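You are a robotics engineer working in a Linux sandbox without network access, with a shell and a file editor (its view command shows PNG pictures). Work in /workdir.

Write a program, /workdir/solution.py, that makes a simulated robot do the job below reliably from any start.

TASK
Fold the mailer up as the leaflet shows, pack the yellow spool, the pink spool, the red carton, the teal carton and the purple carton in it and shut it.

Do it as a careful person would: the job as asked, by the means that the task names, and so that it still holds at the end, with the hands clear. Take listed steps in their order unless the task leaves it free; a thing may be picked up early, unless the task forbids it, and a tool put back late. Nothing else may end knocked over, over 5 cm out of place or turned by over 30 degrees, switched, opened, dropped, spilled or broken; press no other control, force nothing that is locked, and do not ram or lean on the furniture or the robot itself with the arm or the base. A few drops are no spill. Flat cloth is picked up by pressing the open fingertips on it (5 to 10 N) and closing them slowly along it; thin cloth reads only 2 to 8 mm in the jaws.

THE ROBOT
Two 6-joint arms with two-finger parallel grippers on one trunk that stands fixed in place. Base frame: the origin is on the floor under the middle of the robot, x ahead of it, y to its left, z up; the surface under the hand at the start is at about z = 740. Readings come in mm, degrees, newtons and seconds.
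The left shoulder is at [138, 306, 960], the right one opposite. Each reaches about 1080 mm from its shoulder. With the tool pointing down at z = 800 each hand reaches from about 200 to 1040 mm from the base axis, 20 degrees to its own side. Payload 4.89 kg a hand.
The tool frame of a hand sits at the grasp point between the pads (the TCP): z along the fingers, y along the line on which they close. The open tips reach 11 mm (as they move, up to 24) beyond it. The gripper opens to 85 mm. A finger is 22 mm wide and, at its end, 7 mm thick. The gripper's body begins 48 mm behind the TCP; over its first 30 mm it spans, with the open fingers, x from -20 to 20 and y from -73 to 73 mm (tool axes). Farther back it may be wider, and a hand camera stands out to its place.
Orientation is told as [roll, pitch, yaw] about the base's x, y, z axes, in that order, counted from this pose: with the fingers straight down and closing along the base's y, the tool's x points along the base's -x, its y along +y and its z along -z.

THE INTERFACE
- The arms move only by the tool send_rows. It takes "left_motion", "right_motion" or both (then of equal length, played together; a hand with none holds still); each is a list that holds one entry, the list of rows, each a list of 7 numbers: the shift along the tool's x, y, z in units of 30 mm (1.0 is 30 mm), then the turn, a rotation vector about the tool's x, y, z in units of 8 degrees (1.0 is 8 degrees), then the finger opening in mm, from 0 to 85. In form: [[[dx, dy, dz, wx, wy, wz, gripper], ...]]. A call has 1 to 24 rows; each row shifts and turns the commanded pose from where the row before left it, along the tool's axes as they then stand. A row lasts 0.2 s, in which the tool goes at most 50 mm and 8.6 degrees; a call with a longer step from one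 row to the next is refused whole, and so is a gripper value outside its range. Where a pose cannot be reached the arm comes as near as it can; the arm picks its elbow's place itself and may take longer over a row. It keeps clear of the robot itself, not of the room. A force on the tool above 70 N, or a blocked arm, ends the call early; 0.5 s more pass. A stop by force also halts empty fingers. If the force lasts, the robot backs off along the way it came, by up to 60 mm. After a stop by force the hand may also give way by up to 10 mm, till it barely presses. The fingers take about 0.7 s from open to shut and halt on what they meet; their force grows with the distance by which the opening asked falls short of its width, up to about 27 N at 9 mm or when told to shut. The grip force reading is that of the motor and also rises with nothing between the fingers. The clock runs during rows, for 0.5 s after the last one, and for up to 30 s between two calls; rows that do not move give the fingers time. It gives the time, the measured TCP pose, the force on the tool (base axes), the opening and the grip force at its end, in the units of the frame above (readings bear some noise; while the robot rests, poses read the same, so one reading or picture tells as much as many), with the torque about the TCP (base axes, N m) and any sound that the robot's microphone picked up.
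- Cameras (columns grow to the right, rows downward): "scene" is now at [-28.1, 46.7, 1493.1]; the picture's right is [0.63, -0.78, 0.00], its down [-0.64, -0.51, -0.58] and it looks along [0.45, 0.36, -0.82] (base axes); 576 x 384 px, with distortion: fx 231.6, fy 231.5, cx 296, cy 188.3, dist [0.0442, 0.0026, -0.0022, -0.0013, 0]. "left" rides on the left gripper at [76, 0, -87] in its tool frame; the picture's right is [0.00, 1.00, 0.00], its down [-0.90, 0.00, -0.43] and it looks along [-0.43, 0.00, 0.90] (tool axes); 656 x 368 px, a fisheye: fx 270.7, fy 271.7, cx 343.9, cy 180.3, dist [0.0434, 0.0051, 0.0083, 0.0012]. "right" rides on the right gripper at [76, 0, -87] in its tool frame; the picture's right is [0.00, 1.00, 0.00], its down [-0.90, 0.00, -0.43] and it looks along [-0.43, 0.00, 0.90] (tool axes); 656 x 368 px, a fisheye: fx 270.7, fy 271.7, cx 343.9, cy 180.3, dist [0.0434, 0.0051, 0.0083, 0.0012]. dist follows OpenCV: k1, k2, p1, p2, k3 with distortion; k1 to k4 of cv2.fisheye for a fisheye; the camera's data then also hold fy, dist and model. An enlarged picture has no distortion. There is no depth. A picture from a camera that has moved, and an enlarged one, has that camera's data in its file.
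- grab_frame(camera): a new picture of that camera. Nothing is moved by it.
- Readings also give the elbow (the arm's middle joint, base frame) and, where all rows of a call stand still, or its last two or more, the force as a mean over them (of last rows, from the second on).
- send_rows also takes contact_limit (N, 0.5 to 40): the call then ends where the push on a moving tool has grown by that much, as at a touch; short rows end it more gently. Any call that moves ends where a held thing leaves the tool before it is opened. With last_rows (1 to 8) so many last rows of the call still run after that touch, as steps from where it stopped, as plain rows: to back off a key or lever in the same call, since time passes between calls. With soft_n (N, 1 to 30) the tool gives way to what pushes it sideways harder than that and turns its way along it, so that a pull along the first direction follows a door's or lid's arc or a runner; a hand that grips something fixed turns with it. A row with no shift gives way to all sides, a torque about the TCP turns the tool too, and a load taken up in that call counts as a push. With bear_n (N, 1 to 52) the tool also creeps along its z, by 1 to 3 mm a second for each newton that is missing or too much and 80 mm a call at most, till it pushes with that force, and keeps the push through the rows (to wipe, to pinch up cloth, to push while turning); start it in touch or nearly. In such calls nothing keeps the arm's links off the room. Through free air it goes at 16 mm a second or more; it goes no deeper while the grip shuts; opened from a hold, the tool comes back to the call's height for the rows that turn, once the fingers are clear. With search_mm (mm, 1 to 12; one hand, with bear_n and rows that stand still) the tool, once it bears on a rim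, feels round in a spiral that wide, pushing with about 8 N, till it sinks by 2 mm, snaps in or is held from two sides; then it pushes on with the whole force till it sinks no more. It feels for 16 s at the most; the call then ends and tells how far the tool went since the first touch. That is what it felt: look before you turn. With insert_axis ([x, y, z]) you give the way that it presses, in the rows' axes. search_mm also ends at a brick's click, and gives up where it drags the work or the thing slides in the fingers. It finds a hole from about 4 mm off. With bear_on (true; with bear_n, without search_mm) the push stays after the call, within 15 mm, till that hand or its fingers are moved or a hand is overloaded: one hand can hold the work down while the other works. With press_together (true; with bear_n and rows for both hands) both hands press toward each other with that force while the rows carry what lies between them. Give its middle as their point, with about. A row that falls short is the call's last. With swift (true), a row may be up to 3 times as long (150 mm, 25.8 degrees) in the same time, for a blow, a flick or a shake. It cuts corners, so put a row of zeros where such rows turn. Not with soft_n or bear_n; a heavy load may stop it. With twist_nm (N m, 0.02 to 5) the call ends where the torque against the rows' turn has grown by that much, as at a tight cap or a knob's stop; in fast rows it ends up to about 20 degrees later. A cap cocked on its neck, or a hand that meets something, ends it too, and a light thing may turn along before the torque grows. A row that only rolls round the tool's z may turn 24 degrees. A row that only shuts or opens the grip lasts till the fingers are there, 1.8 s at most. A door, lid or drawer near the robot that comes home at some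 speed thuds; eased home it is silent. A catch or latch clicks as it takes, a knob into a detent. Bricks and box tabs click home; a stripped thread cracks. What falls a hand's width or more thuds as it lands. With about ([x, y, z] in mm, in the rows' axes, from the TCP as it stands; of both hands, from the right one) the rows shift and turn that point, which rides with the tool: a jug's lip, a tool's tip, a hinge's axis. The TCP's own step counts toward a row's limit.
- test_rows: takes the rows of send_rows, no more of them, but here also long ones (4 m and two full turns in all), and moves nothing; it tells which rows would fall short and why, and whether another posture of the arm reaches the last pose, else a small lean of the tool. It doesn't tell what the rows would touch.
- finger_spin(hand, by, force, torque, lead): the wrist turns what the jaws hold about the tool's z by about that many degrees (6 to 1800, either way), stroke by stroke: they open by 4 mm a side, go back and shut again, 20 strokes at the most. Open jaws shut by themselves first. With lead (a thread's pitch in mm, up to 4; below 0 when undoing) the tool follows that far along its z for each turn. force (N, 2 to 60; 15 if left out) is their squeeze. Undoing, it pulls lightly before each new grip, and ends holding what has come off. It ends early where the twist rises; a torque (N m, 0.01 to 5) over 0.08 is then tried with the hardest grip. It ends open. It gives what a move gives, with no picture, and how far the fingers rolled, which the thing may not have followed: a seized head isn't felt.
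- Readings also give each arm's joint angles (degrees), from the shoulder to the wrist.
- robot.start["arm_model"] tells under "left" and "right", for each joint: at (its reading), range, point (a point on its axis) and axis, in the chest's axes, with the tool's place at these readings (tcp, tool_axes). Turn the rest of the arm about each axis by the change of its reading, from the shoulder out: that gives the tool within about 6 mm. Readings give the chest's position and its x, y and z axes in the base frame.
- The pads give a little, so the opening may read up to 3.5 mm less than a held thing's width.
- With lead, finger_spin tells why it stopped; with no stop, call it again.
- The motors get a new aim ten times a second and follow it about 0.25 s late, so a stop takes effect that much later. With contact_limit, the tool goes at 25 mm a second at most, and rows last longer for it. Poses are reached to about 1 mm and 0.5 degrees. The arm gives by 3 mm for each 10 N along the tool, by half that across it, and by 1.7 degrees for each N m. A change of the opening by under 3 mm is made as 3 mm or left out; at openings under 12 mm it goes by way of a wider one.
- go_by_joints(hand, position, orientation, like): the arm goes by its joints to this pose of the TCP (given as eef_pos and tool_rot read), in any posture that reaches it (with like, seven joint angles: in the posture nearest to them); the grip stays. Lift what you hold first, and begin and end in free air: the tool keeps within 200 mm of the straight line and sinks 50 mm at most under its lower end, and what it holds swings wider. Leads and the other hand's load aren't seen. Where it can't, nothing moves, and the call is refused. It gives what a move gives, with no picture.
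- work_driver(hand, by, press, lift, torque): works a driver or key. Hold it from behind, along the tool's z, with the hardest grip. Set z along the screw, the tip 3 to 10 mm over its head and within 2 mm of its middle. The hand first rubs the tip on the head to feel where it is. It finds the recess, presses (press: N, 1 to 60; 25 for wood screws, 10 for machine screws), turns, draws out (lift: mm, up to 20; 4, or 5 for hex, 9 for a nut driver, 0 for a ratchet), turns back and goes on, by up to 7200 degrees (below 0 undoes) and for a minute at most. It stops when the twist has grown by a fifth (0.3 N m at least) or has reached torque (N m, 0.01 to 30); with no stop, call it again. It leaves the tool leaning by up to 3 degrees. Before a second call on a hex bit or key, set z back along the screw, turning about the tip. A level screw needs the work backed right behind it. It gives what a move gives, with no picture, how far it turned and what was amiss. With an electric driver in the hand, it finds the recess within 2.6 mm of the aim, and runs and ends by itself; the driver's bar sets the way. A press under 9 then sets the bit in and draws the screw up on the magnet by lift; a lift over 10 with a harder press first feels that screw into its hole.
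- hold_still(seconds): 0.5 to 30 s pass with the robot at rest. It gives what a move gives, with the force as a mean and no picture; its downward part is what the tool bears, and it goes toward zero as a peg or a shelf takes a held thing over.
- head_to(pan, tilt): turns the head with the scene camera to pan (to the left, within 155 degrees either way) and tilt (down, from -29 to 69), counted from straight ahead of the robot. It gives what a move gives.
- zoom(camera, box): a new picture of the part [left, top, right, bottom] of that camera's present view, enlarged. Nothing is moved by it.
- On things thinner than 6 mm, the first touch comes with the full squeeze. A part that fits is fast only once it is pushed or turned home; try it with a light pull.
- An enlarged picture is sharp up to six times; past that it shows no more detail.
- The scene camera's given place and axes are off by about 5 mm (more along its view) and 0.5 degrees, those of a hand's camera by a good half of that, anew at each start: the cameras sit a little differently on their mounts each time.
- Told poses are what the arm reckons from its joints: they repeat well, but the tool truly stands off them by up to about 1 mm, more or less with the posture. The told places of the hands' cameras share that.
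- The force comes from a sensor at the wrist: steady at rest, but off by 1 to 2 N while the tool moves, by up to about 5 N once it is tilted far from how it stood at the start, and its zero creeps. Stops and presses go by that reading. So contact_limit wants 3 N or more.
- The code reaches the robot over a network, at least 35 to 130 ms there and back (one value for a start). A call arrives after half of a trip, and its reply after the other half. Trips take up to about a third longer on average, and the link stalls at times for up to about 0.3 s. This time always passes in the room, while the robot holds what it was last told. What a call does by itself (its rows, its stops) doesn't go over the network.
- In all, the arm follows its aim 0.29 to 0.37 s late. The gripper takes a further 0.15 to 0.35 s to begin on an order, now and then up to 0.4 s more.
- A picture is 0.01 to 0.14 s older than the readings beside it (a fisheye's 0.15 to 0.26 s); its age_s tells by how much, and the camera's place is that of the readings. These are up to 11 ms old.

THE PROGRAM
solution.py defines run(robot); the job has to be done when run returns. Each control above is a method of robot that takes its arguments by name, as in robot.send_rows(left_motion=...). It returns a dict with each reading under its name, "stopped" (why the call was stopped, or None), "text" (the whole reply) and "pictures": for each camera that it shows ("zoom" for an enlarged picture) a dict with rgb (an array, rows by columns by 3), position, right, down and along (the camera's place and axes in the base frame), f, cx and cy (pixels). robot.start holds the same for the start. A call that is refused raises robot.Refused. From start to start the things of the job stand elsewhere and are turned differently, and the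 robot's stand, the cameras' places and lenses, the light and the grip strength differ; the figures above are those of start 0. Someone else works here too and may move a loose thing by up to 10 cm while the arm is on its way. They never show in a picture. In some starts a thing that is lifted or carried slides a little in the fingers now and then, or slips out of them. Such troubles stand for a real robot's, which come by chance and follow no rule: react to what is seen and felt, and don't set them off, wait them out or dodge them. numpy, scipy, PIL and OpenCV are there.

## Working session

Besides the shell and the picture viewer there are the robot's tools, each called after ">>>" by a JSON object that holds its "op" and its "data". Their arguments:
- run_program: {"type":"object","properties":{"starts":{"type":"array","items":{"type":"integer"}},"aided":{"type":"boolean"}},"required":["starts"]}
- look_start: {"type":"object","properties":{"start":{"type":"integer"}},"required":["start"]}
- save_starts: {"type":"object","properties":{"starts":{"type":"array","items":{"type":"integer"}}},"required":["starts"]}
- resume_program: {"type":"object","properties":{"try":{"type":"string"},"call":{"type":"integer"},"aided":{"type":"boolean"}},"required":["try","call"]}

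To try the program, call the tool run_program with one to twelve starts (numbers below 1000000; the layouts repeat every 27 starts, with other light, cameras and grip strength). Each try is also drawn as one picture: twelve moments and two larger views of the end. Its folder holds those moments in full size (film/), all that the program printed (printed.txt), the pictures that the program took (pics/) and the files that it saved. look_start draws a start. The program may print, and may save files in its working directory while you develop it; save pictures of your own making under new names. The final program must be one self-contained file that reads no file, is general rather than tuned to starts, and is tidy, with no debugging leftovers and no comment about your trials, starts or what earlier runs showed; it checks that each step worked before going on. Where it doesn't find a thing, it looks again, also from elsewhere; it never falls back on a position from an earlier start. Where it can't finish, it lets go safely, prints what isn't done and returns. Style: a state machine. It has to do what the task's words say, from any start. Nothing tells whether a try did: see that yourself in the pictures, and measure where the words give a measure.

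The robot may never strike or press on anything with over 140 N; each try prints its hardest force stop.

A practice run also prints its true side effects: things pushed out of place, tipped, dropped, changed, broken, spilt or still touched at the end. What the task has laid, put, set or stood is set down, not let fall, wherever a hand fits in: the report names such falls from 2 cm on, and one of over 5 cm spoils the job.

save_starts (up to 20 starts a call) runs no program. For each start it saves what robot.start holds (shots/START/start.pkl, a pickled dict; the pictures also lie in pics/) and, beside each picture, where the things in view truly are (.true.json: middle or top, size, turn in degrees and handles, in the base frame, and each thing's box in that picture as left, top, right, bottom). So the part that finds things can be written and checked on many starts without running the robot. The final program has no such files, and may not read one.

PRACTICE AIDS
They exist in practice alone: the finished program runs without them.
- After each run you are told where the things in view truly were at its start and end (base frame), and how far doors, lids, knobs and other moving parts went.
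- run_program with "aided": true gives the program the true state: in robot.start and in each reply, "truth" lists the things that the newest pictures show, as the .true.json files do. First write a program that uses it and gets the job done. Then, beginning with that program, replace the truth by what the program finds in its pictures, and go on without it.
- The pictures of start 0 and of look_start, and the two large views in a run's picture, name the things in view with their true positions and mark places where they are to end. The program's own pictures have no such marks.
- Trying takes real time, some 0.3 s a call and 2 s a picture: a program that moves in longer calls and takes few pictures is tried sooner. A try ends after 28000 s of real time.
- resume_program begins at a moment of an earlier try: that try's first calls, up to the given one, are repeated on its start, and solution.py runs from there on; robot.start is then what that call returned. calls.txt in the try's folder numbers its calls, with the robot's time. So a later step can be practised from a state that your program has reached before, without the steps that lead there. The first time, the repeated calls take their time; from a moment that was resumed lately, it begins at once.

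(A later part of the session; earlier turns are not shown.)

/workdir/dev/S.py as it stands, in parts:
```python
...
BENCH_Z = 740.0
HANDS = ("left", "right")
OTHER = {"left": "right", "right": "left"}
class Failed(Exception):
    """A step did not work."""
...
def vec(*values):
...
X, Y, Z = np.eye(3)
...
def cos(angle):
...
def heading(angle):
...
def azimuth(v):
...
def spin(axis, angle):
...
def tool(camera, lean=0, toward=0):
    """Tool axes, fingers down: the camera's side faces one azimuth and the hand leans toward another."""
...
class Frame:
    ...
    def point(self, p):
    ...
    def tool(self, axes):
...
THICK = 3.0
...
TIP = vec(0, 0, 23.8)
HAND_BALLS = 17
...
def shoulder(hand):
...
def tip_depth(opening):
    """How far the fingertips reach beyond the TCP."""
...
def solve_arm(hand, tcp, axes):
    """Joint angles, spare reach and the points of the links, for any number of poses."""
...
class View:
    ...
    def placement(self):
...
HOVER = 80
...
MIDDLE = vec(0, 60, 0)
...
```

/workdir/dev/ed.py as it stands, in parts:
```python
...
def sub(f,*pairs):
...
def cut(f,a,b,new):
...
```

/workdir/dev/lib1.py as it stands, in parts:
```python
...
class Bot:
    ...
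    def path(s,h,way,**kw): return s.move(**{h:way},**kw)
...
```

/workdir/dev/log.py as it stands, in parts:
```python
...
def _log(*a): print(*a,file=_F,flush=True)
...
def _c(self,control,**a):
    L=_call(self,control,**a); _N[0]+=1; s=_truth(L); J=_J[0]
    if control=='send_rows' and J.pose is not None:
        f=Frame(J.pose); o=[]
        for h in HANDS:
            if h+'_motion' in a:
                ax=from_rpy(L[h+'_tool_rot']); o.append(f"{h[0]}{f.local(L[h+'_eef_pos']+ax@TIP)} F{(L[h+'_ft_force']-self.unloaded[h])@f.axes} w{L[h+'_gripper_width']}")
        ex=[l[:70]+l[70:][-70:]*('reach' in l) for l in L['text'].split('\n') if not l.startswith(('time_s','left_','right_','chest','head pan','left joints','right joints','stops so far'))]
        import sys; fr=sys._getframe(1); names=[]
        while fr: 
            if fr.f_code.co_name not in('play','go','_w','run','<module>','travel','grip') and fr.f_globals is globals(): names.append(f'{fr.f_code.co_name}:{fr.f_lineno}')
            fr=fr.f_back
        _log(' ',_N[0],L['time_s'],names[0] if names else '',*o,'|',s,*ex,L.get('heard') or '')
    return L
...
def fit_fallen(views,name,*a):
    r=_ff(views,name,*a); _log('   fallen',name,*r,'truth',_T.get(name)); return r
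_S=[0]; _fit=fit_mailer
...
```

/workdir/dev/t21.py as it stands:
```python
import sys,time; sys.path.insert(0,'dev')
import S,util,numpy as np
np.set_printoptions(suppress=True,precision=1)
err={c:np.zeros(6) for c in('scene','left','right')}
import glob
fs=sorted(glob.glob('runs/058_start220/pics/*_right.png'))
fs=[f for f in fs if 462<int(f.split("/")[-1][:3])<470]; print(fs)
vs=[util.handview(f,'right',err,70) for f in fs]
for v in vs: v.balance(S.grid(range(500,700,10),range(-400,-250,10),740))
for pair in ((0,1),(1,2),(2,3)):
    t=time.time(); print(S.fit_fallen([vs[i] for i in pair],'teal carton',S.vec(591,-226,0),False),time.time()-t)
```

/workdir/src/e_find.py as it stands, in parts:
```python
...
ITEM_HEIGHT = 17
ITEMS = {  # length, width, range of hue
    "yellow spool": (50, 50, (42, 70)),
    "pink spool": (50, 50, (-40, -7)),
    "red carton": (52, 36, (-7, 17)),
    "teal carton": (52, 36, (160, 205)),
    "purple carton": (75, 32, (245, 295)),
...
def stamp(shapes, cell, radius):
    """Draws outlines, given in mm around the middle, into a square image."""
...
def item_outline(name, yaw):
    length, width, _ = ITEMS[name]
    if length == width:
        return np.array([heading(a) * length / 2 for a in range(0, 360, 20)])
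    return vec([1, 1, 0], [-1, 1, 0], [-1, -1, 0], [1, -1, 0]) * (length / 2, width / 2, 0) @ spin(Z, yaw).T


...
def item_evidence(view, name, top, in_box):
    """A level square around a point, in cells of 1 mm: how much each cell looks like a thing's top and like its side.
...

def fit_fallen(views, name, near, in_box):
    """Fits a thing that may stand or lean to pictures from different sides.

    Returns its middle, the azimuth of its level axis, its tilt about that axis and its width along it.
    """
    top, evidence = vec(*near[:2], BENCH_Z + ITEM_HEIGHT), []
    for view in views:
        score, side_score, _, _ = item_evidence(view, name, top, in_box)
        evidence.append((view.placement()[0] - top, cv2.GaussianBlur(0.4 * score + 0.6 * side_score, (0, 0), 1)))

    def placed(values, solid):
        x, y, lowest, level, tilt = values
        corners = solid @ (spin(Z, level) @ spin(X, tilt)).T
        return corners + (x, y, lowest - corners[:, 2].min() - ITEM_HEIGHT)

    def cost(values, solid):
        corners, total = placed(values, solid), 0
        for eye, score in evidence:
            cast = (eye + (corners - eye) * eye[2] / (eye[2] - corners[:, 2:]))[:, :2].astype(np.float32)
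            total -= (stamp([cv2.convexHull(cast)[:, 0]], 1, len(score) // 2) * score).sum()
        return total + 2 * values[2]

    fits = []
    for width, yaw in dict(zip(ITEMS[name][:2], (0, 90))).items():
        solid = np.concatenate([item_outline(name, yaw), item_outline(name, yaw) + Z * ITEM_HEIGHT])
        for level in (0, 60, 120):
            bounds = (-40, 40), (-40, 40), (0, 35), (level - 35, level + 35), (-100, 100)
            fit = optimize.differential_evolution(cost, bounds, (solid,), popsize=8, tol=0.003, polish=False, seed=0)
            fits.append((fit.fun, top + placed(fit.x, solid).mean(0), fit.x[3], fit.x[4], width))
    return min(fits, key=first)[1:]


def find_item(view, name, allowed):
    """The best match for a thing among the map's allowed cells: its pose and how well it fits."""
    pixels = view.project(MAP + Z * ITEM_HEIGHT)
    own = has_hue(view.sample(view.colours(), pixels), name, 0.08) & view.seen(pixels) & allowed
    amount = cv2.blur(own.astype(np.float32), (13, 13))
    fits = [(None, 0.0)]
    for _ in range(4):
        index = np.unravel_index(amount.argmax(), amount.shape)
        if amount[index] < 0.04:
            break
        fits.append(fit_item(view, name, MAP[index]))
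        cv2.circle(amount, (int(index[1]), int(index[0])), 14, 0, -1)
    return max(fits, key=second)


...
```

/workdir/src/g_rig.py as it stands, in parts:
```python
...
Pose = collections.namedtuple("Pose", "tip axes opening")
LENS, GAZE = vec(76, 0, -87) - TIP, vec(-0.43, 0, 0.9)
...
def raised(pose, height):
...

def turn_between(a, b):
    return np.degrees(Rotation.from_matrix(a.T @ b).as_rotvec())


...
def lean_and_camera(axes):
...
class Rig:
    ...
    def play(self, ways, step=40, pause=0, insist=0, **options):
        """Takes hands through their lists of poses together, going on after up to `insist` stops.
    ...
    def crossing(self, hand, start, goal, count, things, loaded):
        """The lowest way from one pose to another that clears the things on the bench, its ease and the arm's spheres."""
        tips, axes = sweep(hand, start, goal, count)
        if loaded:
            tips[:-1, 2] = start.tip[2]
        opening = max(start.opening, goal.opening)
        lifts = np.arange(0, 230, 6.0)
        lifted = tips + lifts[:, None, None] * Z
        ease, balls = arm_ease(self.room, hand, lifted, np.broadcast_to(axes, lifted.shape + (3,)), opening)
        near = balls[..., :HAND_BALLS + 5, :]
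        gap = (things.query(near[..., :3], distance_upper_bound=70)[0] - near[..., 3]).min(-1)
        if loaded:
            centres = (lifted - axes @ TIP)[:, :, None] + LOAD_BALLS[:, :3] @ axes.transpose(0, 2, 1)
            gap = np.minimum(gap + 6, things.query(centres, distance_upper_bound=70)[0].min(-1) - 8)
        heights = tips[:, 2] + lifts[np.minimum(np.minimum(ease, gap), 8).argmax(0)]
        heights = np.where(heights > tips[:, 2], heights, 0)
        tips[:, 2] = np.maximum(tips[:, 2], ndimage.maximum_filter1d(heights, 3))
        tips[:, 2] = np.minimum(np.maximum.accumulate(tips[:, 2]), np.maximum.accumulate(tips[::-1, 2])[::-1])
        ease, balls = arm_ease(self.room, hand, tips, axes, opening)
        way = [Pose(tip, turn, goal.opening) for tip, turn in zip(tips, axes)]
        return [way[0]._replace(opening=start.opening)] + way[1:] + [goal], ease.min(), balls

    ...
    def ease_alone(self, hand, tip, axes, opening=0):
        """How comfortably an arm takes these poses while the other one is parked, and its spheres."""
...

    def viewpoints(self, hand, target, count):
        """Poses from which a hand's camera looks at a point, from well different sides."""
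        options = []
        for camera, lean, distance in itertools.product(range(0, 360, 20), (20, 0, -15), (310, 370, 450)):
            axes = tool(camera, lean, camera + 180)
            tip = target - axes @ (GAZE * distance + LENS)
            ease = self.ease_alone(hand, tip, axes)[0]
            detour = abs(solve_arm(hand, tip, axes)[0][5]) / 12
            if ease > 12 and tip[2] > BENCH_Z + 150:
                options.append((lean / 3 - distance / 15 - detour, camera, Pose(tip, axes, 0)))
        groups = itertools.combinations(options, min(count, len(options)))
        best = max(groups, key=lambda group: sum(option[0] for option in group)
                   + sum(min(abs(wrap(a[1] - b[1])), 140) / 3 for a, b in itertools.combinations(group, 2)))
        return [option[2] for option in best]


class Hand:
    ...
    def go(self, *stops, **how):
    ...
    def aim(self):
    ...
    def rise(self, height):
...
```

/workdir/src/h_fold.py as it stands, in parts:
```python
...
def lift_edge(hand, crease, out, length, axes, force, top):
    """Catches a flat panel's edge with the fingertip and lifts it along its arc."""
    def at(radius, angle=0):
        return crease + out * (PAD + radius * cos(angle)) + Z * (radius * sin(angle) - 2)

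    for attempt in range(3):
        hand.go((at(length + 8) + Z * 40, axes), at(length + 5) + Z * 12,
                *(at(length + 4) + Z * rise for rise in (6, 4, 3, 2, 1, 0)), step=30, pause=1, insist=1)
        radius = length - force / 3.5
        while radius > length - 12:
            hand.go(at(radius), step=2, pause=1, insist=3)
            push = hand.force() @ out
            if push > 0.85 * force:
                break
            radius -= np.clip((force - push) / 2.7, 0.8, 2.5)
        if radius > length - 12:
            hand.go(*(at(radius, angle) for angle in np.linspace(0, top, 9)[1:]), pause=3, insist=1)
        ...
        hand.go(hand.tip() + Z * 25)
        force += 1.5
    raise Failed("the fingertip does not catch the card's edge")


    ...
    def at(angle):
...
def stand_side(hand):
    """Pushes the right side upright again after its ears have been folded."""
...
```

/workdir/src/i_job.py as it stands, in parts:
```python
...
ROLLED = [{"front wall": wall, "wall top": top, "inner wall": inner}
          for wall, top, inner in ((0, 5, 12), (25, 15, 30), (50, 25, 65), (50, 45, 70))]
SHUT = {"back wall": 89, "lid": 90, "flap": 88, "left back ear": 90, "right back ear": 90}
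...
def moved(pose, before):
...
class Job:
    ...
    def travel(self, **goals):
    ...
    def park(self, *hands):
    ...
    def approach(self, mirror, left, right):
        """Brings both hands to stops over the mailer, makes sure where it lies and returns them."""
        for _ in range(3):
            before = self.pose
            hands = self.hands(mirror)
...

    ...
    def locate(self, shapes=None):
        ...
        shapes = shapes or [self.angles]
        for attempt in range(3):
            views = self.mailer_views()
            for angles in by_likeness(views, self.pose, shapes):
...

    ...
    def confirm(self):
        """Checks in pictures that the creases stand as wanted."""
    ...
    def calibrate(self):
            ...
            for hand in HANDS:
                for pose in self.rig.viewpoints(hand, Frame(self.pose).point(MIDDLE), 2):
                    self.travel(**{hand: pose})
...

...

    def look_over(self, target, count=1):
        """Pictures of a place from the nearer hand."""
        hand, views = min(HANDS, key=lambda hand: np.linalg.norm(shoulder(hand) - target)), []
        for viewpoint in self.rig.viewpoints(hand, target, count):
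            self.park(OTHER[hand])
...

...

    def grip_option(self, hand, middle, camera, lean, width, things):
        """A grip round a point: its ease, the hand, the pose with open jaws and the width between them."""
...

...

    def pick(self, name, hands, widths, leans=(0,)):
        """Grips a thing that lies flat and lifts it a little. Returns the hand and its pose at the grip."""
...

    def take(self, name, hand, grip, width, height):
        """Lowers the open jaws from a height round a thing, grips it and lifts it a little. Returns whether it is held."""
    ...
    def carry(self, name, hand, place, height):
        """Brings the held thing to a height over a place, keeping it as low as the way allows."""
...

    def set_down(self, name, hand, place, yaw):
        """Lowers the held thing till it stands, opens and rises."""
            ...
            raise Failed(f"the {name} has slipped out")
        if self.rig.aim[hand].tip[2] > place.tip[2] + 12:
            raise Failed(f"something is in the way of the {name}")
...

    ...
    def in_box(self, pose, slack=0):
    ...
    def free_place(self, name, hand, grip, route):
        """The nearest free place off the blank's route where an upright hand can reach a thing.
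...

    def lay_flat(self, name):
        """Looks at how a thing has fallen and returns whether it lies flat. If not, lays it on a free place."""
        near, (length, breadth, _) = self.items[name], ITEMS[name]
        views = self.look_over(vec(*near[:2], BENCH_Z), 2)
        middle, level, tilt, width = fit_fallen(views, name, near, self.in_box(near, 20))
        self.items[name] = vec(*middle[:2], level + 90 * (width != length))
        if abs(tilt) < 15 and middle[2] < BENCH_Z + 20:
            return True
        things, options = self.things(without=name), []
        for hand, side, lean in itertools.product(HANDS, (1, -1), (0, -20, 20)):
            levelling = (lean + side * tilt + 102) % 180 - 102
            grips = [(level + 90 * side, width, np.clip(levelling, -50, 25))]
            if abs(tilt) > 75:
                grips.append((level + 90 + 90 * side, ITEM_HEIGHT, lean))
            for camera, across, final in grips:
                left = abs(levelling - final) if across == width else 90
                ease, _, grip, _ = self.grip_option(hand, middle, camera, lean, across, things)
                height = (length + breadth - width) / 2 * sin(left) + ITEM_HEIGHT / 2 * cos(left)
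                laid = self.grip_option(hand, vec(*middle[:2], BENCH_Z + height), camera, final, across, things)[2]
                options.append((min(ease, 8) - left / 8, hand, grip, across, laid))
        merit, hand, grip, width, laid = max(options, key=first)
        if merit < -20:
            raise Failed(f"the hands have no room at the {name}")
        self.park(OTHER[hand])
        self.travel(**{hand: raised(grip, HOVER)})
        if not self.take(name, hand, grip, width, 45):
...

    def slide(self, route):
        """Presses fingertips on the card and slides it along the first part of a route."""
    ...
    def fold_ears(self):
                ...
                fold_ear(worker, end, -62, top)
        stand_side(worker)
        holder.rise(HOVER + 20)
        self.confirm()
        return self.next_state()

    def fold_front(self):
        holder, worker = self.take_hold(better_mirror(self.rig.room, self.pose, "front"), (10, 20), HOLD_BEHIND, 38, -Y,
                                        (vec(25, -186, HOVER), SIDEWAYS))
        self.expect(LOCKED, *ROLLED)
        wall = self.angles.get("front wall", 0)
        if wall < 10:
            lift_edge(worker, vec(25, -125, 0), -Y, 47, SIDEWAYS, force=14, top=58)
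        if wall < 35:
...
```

View /tmp/m.png

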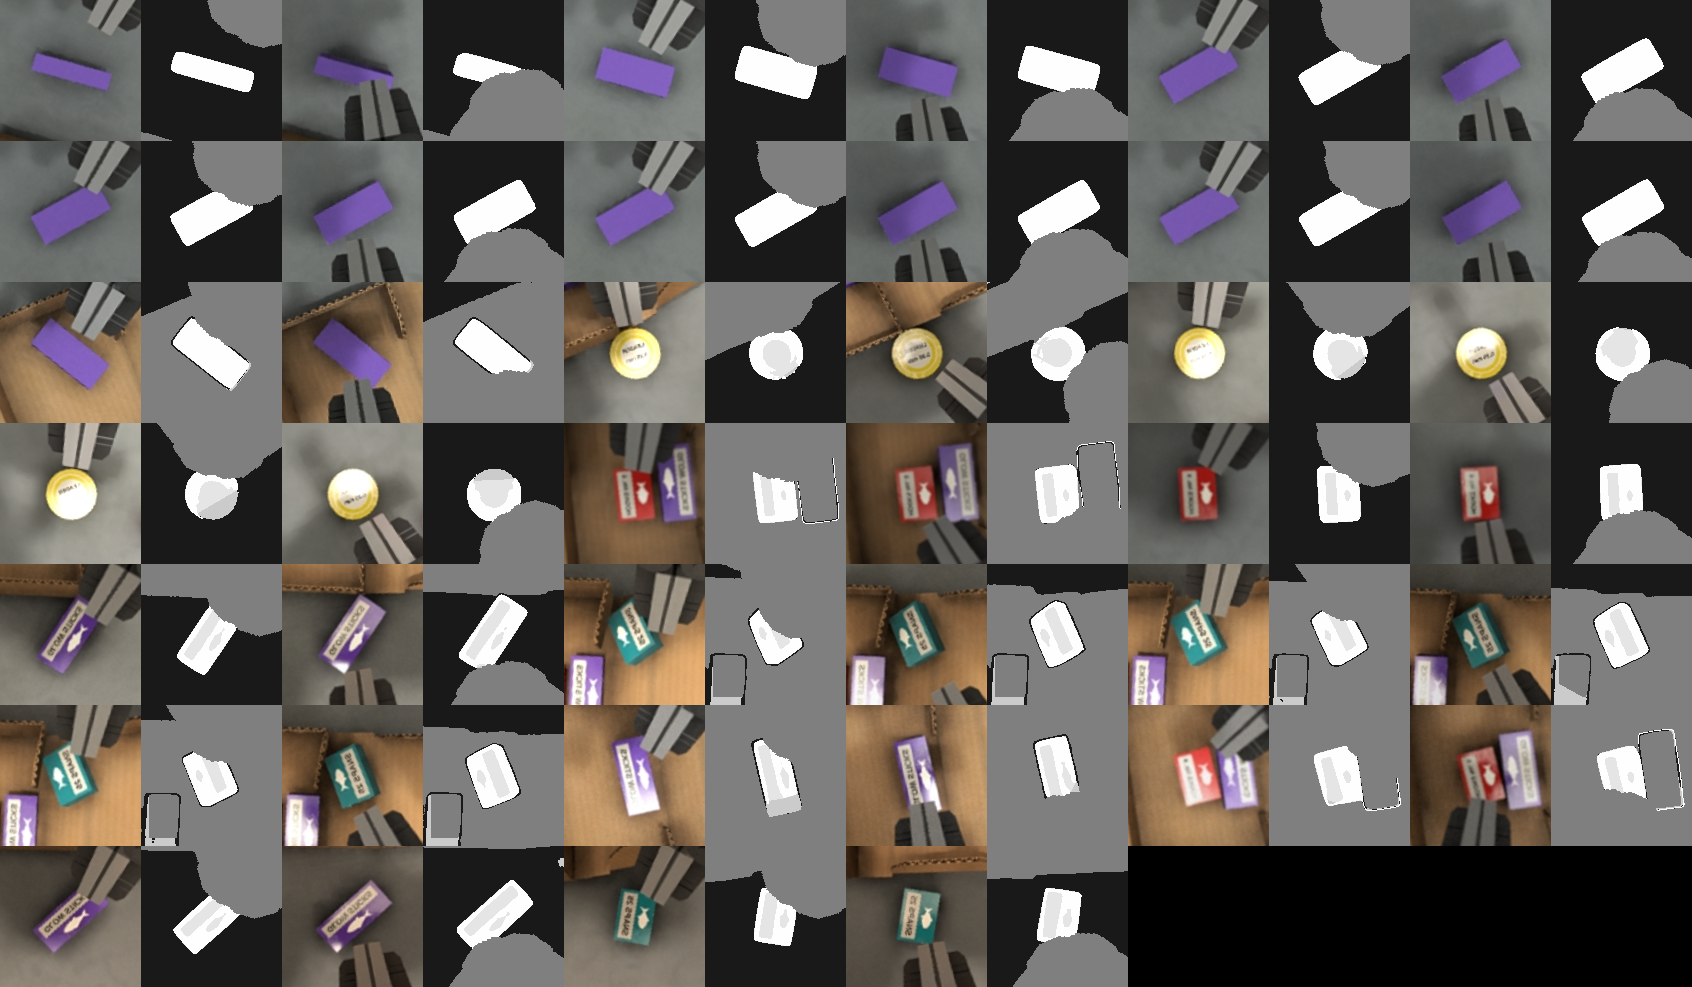

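```bash
cd /workdir && cat > dev/p1.py <<'E'
from ed import *
cut('e_find.py','def fit_fallen(','def find_item(','''def fit_fallen(views, name, near, in_box):
    """Fits a thing that may stand or lean to pictures from different sides. Returns its middle and its axes."""
    top, evidence = vec(*near[:2], BENCH_Z + ITEM_HEIGHT), []
    solid = np.concatenate([item_outline(name, 0) + Z * ITEM_HEIGHT * half for half in (-0.5, 0.5)])
    for view in views:
        score, side_score, _, _ = item_evidence(view, name, top, in_box)
        evidence.append((view.placement()[0] - top, cv2.GaussianBlur(0.4 * score + 0.6 * side_score, (0, 0), 1)))

    def placed(x, y, lowest, yaw, roll=0, pitch=0):
        axes = spin((roll, pitch, 0), 1) @ spin(Z, yaw)
        return vec(x, y, lowest - (solid @ axes[2]).min() - ITEM_HEIGHT), axes

    def cost(values):
        middle, axes = placed(*values)
        corners, total = middle + solid @ axes.T, 0
        for eye, score in evidence:
            cast = (eye + (corners - eye) * eye[2] / (eye[2] - corners[:, 2:]))[:, :2].astype(np.float32)
            total -= (stamp([cv2.convexHull(cast)[:, 0]], 1, len(score) // 2) * score).sum()
        return total

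    fits = []
    for yaw, (lowest, tilts, favour) in itertools.product((0, 90), ((4, [], 1.03), (45, [(-95, 95)] * 2, 1))):
        fit = optimize.differential_evolution(cost, [(-40, 40), (-40, 40), (0, lowest), (yaw - 55, yaw + 55), *tilts],
                                              popsize=10, maxiter=150, tol=0.003, polish=False, seed=0)
        fits.append((fit.fun * favour, placed(*fit.x)))
    middle, axes = min(fits, key=first)[1]
    return top + middle, axes


''')
sub('e_find.py','''    return vec([1, 1, 0], [-1, 1, 0], [-1, -1, 0], [1, -1, 0]) * (length / 2, width / 2, 0) @ spin(Z, yaw).T
''','''    corners = vec([1, 1, 0], [-1, 1, 0], [-1, -1, 0], [1, -1, 0]) * (length / 2, width / 2, 0) @ spin(Z, yaw).T
    return np.concatenate(np.linspace(corners, np.roll(corners, -1, 0), 4, endpoint=False, axis=1))
''')
cut('g_rig.py','    def viewpoints(','        groups = ','''    def viewpoints(self, hand, target, count, things, slanting=False):
        """Poses from which a hand's camera looks at a point, from well different sides.

        Slanting views are taken from close by, between the open fingers.
        """
        leans, distances, opening = ((-8,), (230, 290, 350), 85) if slanting else ((20, 0, -15), (310, 370, 450), 0)
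        options = []
        for camera, lean, distance in itertools.product(range(0, 360, 20), leans, distances):
            axes = tool(camera, lean, camera + 180)
            tip = target - axes @ (GAZE * distance + LENS)
            ease, balls = self.ease_alone(hand, tip, axes, opening)
            detour = abs(solve_arm(hand, tip, axes)[0][5]) / (40 if slanting else 12)
            if min(ease, hand_gap(balls, things)) > 12:
                options.append((lean / 3 - distance / 15 - detour, camera, Pose(tip, axes, opening)))
''')
sub('g_rig.py','''        near = balls[..., :HAND_BALLS + 5, :]
        gap = (things.query(near[..., :3], distance_upper_bound=70)[0] - near[..., 3]).min(-1)
''','''        gap = hand_gap(balls, things)
''','def turn_between(','''def hand_gap(balls, things):
    """The room between the hand and wrist of an arm and a tree of points."""
    near = balls[..., :HAND_BALLS + 5, :]
    return (things.query(near[..., :3], distance_upper_bound=70)[0] - near[..., 3]).min(-1)


def turn_between(''','''        return [option[2] for option in best]''','''        return sorted((option[2] for option in best), key=lambda pose: solve_arm(hand, *pose[:2])[0][5])''')
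cut('i_job.py','    def grip_option(','    def pick(','''    def grip_option(self, hand, middle, axes, width, things):
        """A grip round a point: its ease, the hand, the pose with open jaws and the width between them."""
        opening, lean = min(width + 22, 85), np.linalg.norm(lean_and_camera(axes)[0])
        tip = middle + axes[:, 2] * (TIP[2] - tip_depth(width) + 6 - 0.1 * lean)
        ease, balls = self.rig.ease_alone(hand, tip + np.outer((8, 45, HOVER), Z), np.tile(axes, (3, 1, 1)), opening)
        detour = abs(solve_arm(hand, tip, axes)[0][5]) / 60 + np.linalg.norm(tip - shoulder(hand)) / 200 + lean / 3
        return min(ease.min(), hand_gap(balls, things).min() + 10, 25) - detour + 5, hand, Pose(tip, axes, opening), width

    def best_grip(self, name, hands, widths, leans=(0,)):
        """The easiest way to grip a thing that lies flat."""
        pose, things = self.items[name], self.things(without=name)
        middle = vec(*pose[:2], BENCH_Z + THICK * self.in_box(pose, 20) + 8)
        return max((self.grip_option(hand, middle, tool(pose[2] + turn, lean, pose[2] + turn), width, things)
                    for hand, width, lean, turn in itertools.product(hands, widths, leans, range(0, 360, 15))
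                    if "spool" in name or (turn + 90 * (width == ITEMS[name][0])) % 180 == 0), key=first)

    def fallen_grip(self, name, middle, axes):
        """The best grip on a thing that stands or leans: merit, hand, pose, width, and the lean that lays it down."""
        things, options = self.things(without=name), []
        closings = [(axes[:, 0], ITEMS[name][0]), (axes[:, 1], ITEMS[name][1])]
        if "spool" in name:
            closings = [(axes @ heading(angle), ITEMS[name][0]) for angle in range(0, 180, 20)]
        for (line, width), hand, sign, lean in itertools.product(
                closings + [(axes[:, 2], ITEM_HEIGHT)], HANDS, (1, -1), (0, -20, 20)):
            if abs(line[2]) < 0.55:
                down = spin(line, lean) @ (line * line[2] - Z) / math.sqrt(1 - line[2] ** 2)
                turn = np.stack([np.cross(sign * line, down), sign * line, down], 1)
                levelling = (azimuth(-(axes[:, 2] @ turn)[[2, 0]]) + 102) % 180 - 102
                final = 0 if width == ITEM_HEIGHT else np.clip(levelling, -50, 25)
                tilt_left = 100 if width == ITEM_HEIGHT else abs(levelling - final)
                ease, *grip = self.grip_option(hand, middle + Z * 2, turn, width, things)
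                options.append((min(ease, 8) - tilt_left / 8 - 15 * abs(line[2]) - 4 * (width > 70), *grip, final))
        return max(options, key=first, default=[-math.inf] * 5)

''')
cut('i_job.py','    def lay_flat(','    def slide(','''    def lay_flat(self, name):
        """Looks at how a thing has fallen and returns whether it lies flat. If not, lays it on a free place."""
        near = self.items[name]
        views = self.look_over(vec(*near[:2], BENCH_Z + ITEM_HEIGHT), 3, slanting=True)
        middle, axes = fit_fallen(views, name, near, self.in_box(near, 20))
        self.items[name] = vec(*middle[:2], azimuth(axes[:, 0]))
        if abs(axes[2, 2]) > cos(12) and middle[2] < BENCH_Z + 18:
            return True
        merit, hand, grip, width, lean = self.fallen_grip(name, middle, axes)
        if merit < -25:
            raise Failed(f"the hands have no room at the {name}")
        camera = azimuth(grip.axes[:, 1]) + 90
        self.items[name][2] = camera + 90 * (width == ITEMS[name][0])
        laid = self.grip_option(hand, vec(*middle[:2], BENCH_Z + 9), tool(camera, lean, camera), width, self.things())[2]
        _, place, yaw = self.free_place(name, hand, laid._replace(opening=width), self.pose[None])
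        self.park(OTHER[hand])
        self.travel(**{hand: raised(grip, HOVER)})
        if not self.take(name, hand, grip, width, 45):
            raise Failed(f"the {name} cannot be gripped")
        self.rig.play({hand: [raised(self.rig.aim[hand], 50)]}, step=20)
        self.carry(name, hand, place, 45)
        self.set_down(name, hand, place, yaw, slack=45)
        return False

''')
sub('i_job.py','def look_over(self, target, count=1):','def look_over(self, target, count=1, slanting=False):',
'self.rig.viewpoints(hand, target, count)','self.rig.viewpoints(hand, target, count, self.things(), slanting)',
'point(MIDDLE), 2):','point(MIDDLE), 2, self.things()):',
'def set_down(self, name, hand, place, yaw):','def set_down(self, name, hand, place, yaw, slack=12):','place.tip[2] + 12:','place.tip[2] + slack:',
'''        stand_side(worker)
        holder.rise(HOVER + 20)
        self.confirm()
''','''        stand_side(worker)
        holder.rise(HOVER + 20)
        before = self.pose
        self.confirm()
        if moved(self.pose, before) > 8:
            self.angles = {**self.angles, front: 10, back: 10}
            raise Failed("the mailer has moved under the hands")
''','''        if wall < 10:
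''','''        if self.angles.get("inner wall", 0) < 20:
''','((0, 5, 12), (25, 15, 30),','((0, 5, 12), (0, 15, 32), (25, 15, 30),')
sub('h_fold.py','''        force += 1.5
    raise Failed("the fingertip does not catch the card's edge")
''','''        force += 1.5
''','for attempt in range(3):\n        hand.go((at(length + 8)','for _ in range(3):\n        hand.go((at(length + 8)')
sub('/workdir/dev/log.py',"_log('   fallen',name,*r,'truth'","_log('   fallen',name,r[0],round(azimuth(r[1][:,0])),round(math.degrees(math.acos(min(1,abs(r[1][2,2]))))),'truth'",
"not in('play',","not in('play','_pl',")
sub('/workdir/dev/drop.py','<0.55','<0.5')
E
cd dev && python3 p1.py && cd .. && dev/cat && python3 -c "
import sys; sys.path.insert(0,'dev'); import S,numpy as np
for c in (0,50,200): print(S.azimuth(S.tool(c,20,c)[:,1])+90, S.azimuth(-(S.Z@S.tool(c,20,c))[[2,0]]))
print(S.item_outline('red carton',0)[:6])
"; sed -i 's/print(S.fit_fallen/print(*S.fit_fallen/' dev/t21.py; python3 dev/t21.py; sed -n 167,188p runs/060_start257/log.txt | tr -s ' ' | sed 's/\[ /[/g; s/ \]/]/g' | cut -c1-150 | head -12
```

```text
0.0 19.999999999999996
50.0 19.999999999999996
200.0 20.0
[[ 26.  18.   0.]
 [ 13.  18.   0.]
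 [  0.  18.   0.]
 [-13.  18.   0.]
 [-26.  18.   0.]
 [-26.   9.   0.]]
['runs/058_start220/pics/463_right.png', 'runs/058_start220/pics/465_right.png', 'runs/058_start220/pics/467_right.png', 'runs/058_start220/pics/469_right.png']
[ 578.5 -244.8  766.9] [[ 0.  -1.  -0.3]
 [ 0.   0.3 -1. ]
 [ 1.   0.   0. ]] 1.1909496784210205
[ 578.4 -244.4  767.8] [[ 0.  -0.9 -0.3]
 [ 0.   0.3 -0.9]
 [ 1.   0.   0. ]] 1.4106378555297852
[ 579.1 -244.2  767.8] [[ 0.  -0.9  0.3]
 [-0.   0.3  0.9]
 [-1.  -0.  -0. ]] 1.2691709995269775
## fold_front call 220 t 373.1 cpu 80
 221 382.0 _pl:2164 l[-18.3 -133.8 88.8] F[0.3 0.8 0.2] w0.0 r[-17.5 89.2 88.1] F[-0.9 1.6 -0.6] w0.0 | fw=3 iw=20 lbe=-26 lfe=53 rbe=94 rfe=82 wt=3 
 222 385.1 _pl:2164 l[-25.2 -186.2 80.4] F[0.2 0.6 0.] w0.0 r[-9.6 19. 79.8] F[0.2 1.7 -0.5] w0.0 | fw=3 iw=20 lfe=53 ls=79 rbe=94 rfe=82 rs=90 wt=3 
 @ locate [466. -48.5 -95.5] err [-0. -0.5 -0.5] tilt 0 share 0.9 | fw=3 iw=20 lbe=-26 lfe=53 ls=79 rbe=94 rfe=82 rs=90 wt=3
 226 387.0 _pl:2164 r[-8.8 18.5 11.9] F[0.1 0.2 0.5] w0.0 | fw=3 iw=20 lbe=-26 ls=79 rbe=94 rfe=82 rs=90 wt=3 
 227 389.6 _pl:2164 r[-8.9 18.7 7.3] F[6.6 -0.7 30.3] w0.0 | fw=3 iw=20 lbe=-26 ls=79 rbe=94 rfe=82 rs=90 wt=3 
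 @ locate [466.2 -48.6 -95.4] err [0.2 -0.6 -0.4] tilt 0 share 0.86 | fw=3 iw=20 lbe=-26 lfe=53 ls=79 rbe=94 rfe=82 rs=90 wt=3
 231 393.1 _pl:2164 l[-24.7 -182.6 0.1] F[1.5 0.3 3.3] w0.0 | fw=3 iw=20 lfe=53 ls=79 rbe=94 rfe=82 rs=90 wt=3 
 232 394.8 _pl:2164 l[-24.8 -179.3 0.1] F[0.5 -13.9 8.1] w0.0 | iw=24 lfe=53 ls=79 rbe=94 rfe=82 rs=90 wt=5 
 233 397.7 _pl:2164 l[-24.8 -155.3 35.4] F[-0.1 -3.1 0.5] w0.0 | fw=15 iw=39 lfe=53 ls=79 rbe=94 rfe=82 rs=90 wt=13 
 234 398.6 _pl:2164 l[-24.7 -155.3 61.5] F[-0.5 -0.3 -0.3] w0.0 | fw=3 iw=21 lfe=53 ls=79 rbe=94 rfe=82 rs=90 wt=4 
 235 401.3 _pl:2164 l[-24.4 -182.7 0.] F[2.2 0. 5.4] w0.0 | fw=3 iw=21 lfe=53 ls=79 rbe=94 rfe=82 rs=90 wt=4 
```

```bash
cd /workdir && ls && ls dev && wc -l src/* && cat dev/build && cat dev/drop.py && cat dev/sm
```

```text
__pycache__
dev
pics
runs
shots
solution.py
src
start0
S.py
S_old.py
build
cache
cam.py
cat
drop.py
e1.py
e10.py
e11.py
e12.py
e13.py
e14.py
e15.py
e16.py
e17.py
e18.py
e19.py
e2.py
e20.py
e21.py
e22.py
e23.py
e24.py
e25.py
e3.py
e4.py
e5.py
e6.py
e7.py
e8.py
e9.py
ed.py
fallen.py
fl
front.py
kin.py
lay.py
lg
lib0.py
lib1.py
lid.py
log.py
m.png
m1.png
m2.png
mk
mock.py
mont.py
o1
o2
o3
o4
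ov.py
ov_left_0.png
ov_left_1.png
ov_left_2.png
ov_right_0.png
ov_right_1.png
ov_right_2.png
ov_scene_0.png
ov_scene_1.png
ov_scene_2.png
p1.py
pack.py
pr
prim.py
prim2.py
r_.py
res
sm
t1.py
t10.py
t11.py
t12.py
t13.py
t2.py
t20.py
t21.py
t22.py
t3.py
t4.py
t5.py
t6.py
t7.py
t8.py
t9.py
top.py
util.py
x1.py
   181 src/a_base.py
    80 src/b_arm.py
    89 src/c_view.py
   113 src/d_fit.py
   257 src/e_find.py
   182 src/f_plan.py
   281 src/g_rig.py
   250 src/h_fold.py
   650 src/i_job.py
  2083 total
#!/bin/bash
# build [files...]: solution.py = sources (+ dev files)
cd /workdir; dev/cat; cat dev/S.py "$@" > solution.py; python3 -m py_compile solution.py; python3 -m pyflakes dev/S.py 2>/dev/null; wc -l solution.py; date +%T

# ---- dev: let go in mid-carry, to test the recovery
_D=[None]; _dropped=set(); _rs=[None]
_carry=Job.carry
def _cr(self,name,hand,place,height):
    if _rs[0] is None: _rs[0]=np.random.RandomState(int(abs(self.pose[0])*1000)%99991)
    if height==56 and name not in _dropped:
        _dropped.add(name)
        if _rs[0].rand()<0.5: _D[0]=hand
    try: return _carry(self,name,hand,place,height)
    finally: _D[0]=None
Job.carry=_cr
_play=Rig.play
def _pl(self,ways,*a,**k):
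    h=_D[0]
    if h in ways and len(ways[h])>4:
        w=list(ways[h]); n=len(w); i=_rs[0].randint(max(n-8,1),n); w+=w[-1:]*7; _D[0]=None
        for j in range(i-1,i+3): w[j]=w[j]._replace(opening=min(w[j].opening+22,85))
        _log('   DROP at',i,'of',n); ways={h:w}
    return _play(self,ways,*a,**k)
Rig.play=_pl
#!/usr/bin/env python3
# sm RUN : one-line summary per start
import sys,glob,re
for d in sorted(glob.glob(f'/workdir/runs/{sys.argv[1]}_start*'),key=lambda d:int(d.split('start')[-1])):
    pr=open(d+'/printed.txt').read().strip()
    try: L=open(d+'/log.txt').read().split('\n')
    except: print(d.split('/')[-1],pr); continue
    loc=[l for l in L if '@ locate' in l]
    stops=[(l.split()[0],l.split()[2],re.search(r'stopped[^;]*',l)[0][:70]) for l in L if 'stopped' in l and 'left the tool' not in l and 'touch' not in l.split('stopped')[1][:60] and 'changed by' not in l]
    print('==',d.split('/')[-1],'|',loc[-1].split('|')[1] if loc else '')
    for l in L:
        if l.startswith('!!'): print('    ',l)
    if pr: print('    ',pr.replace('\n','\n     ')[-900:])
    for s in stops: print('     stop',*s)
```

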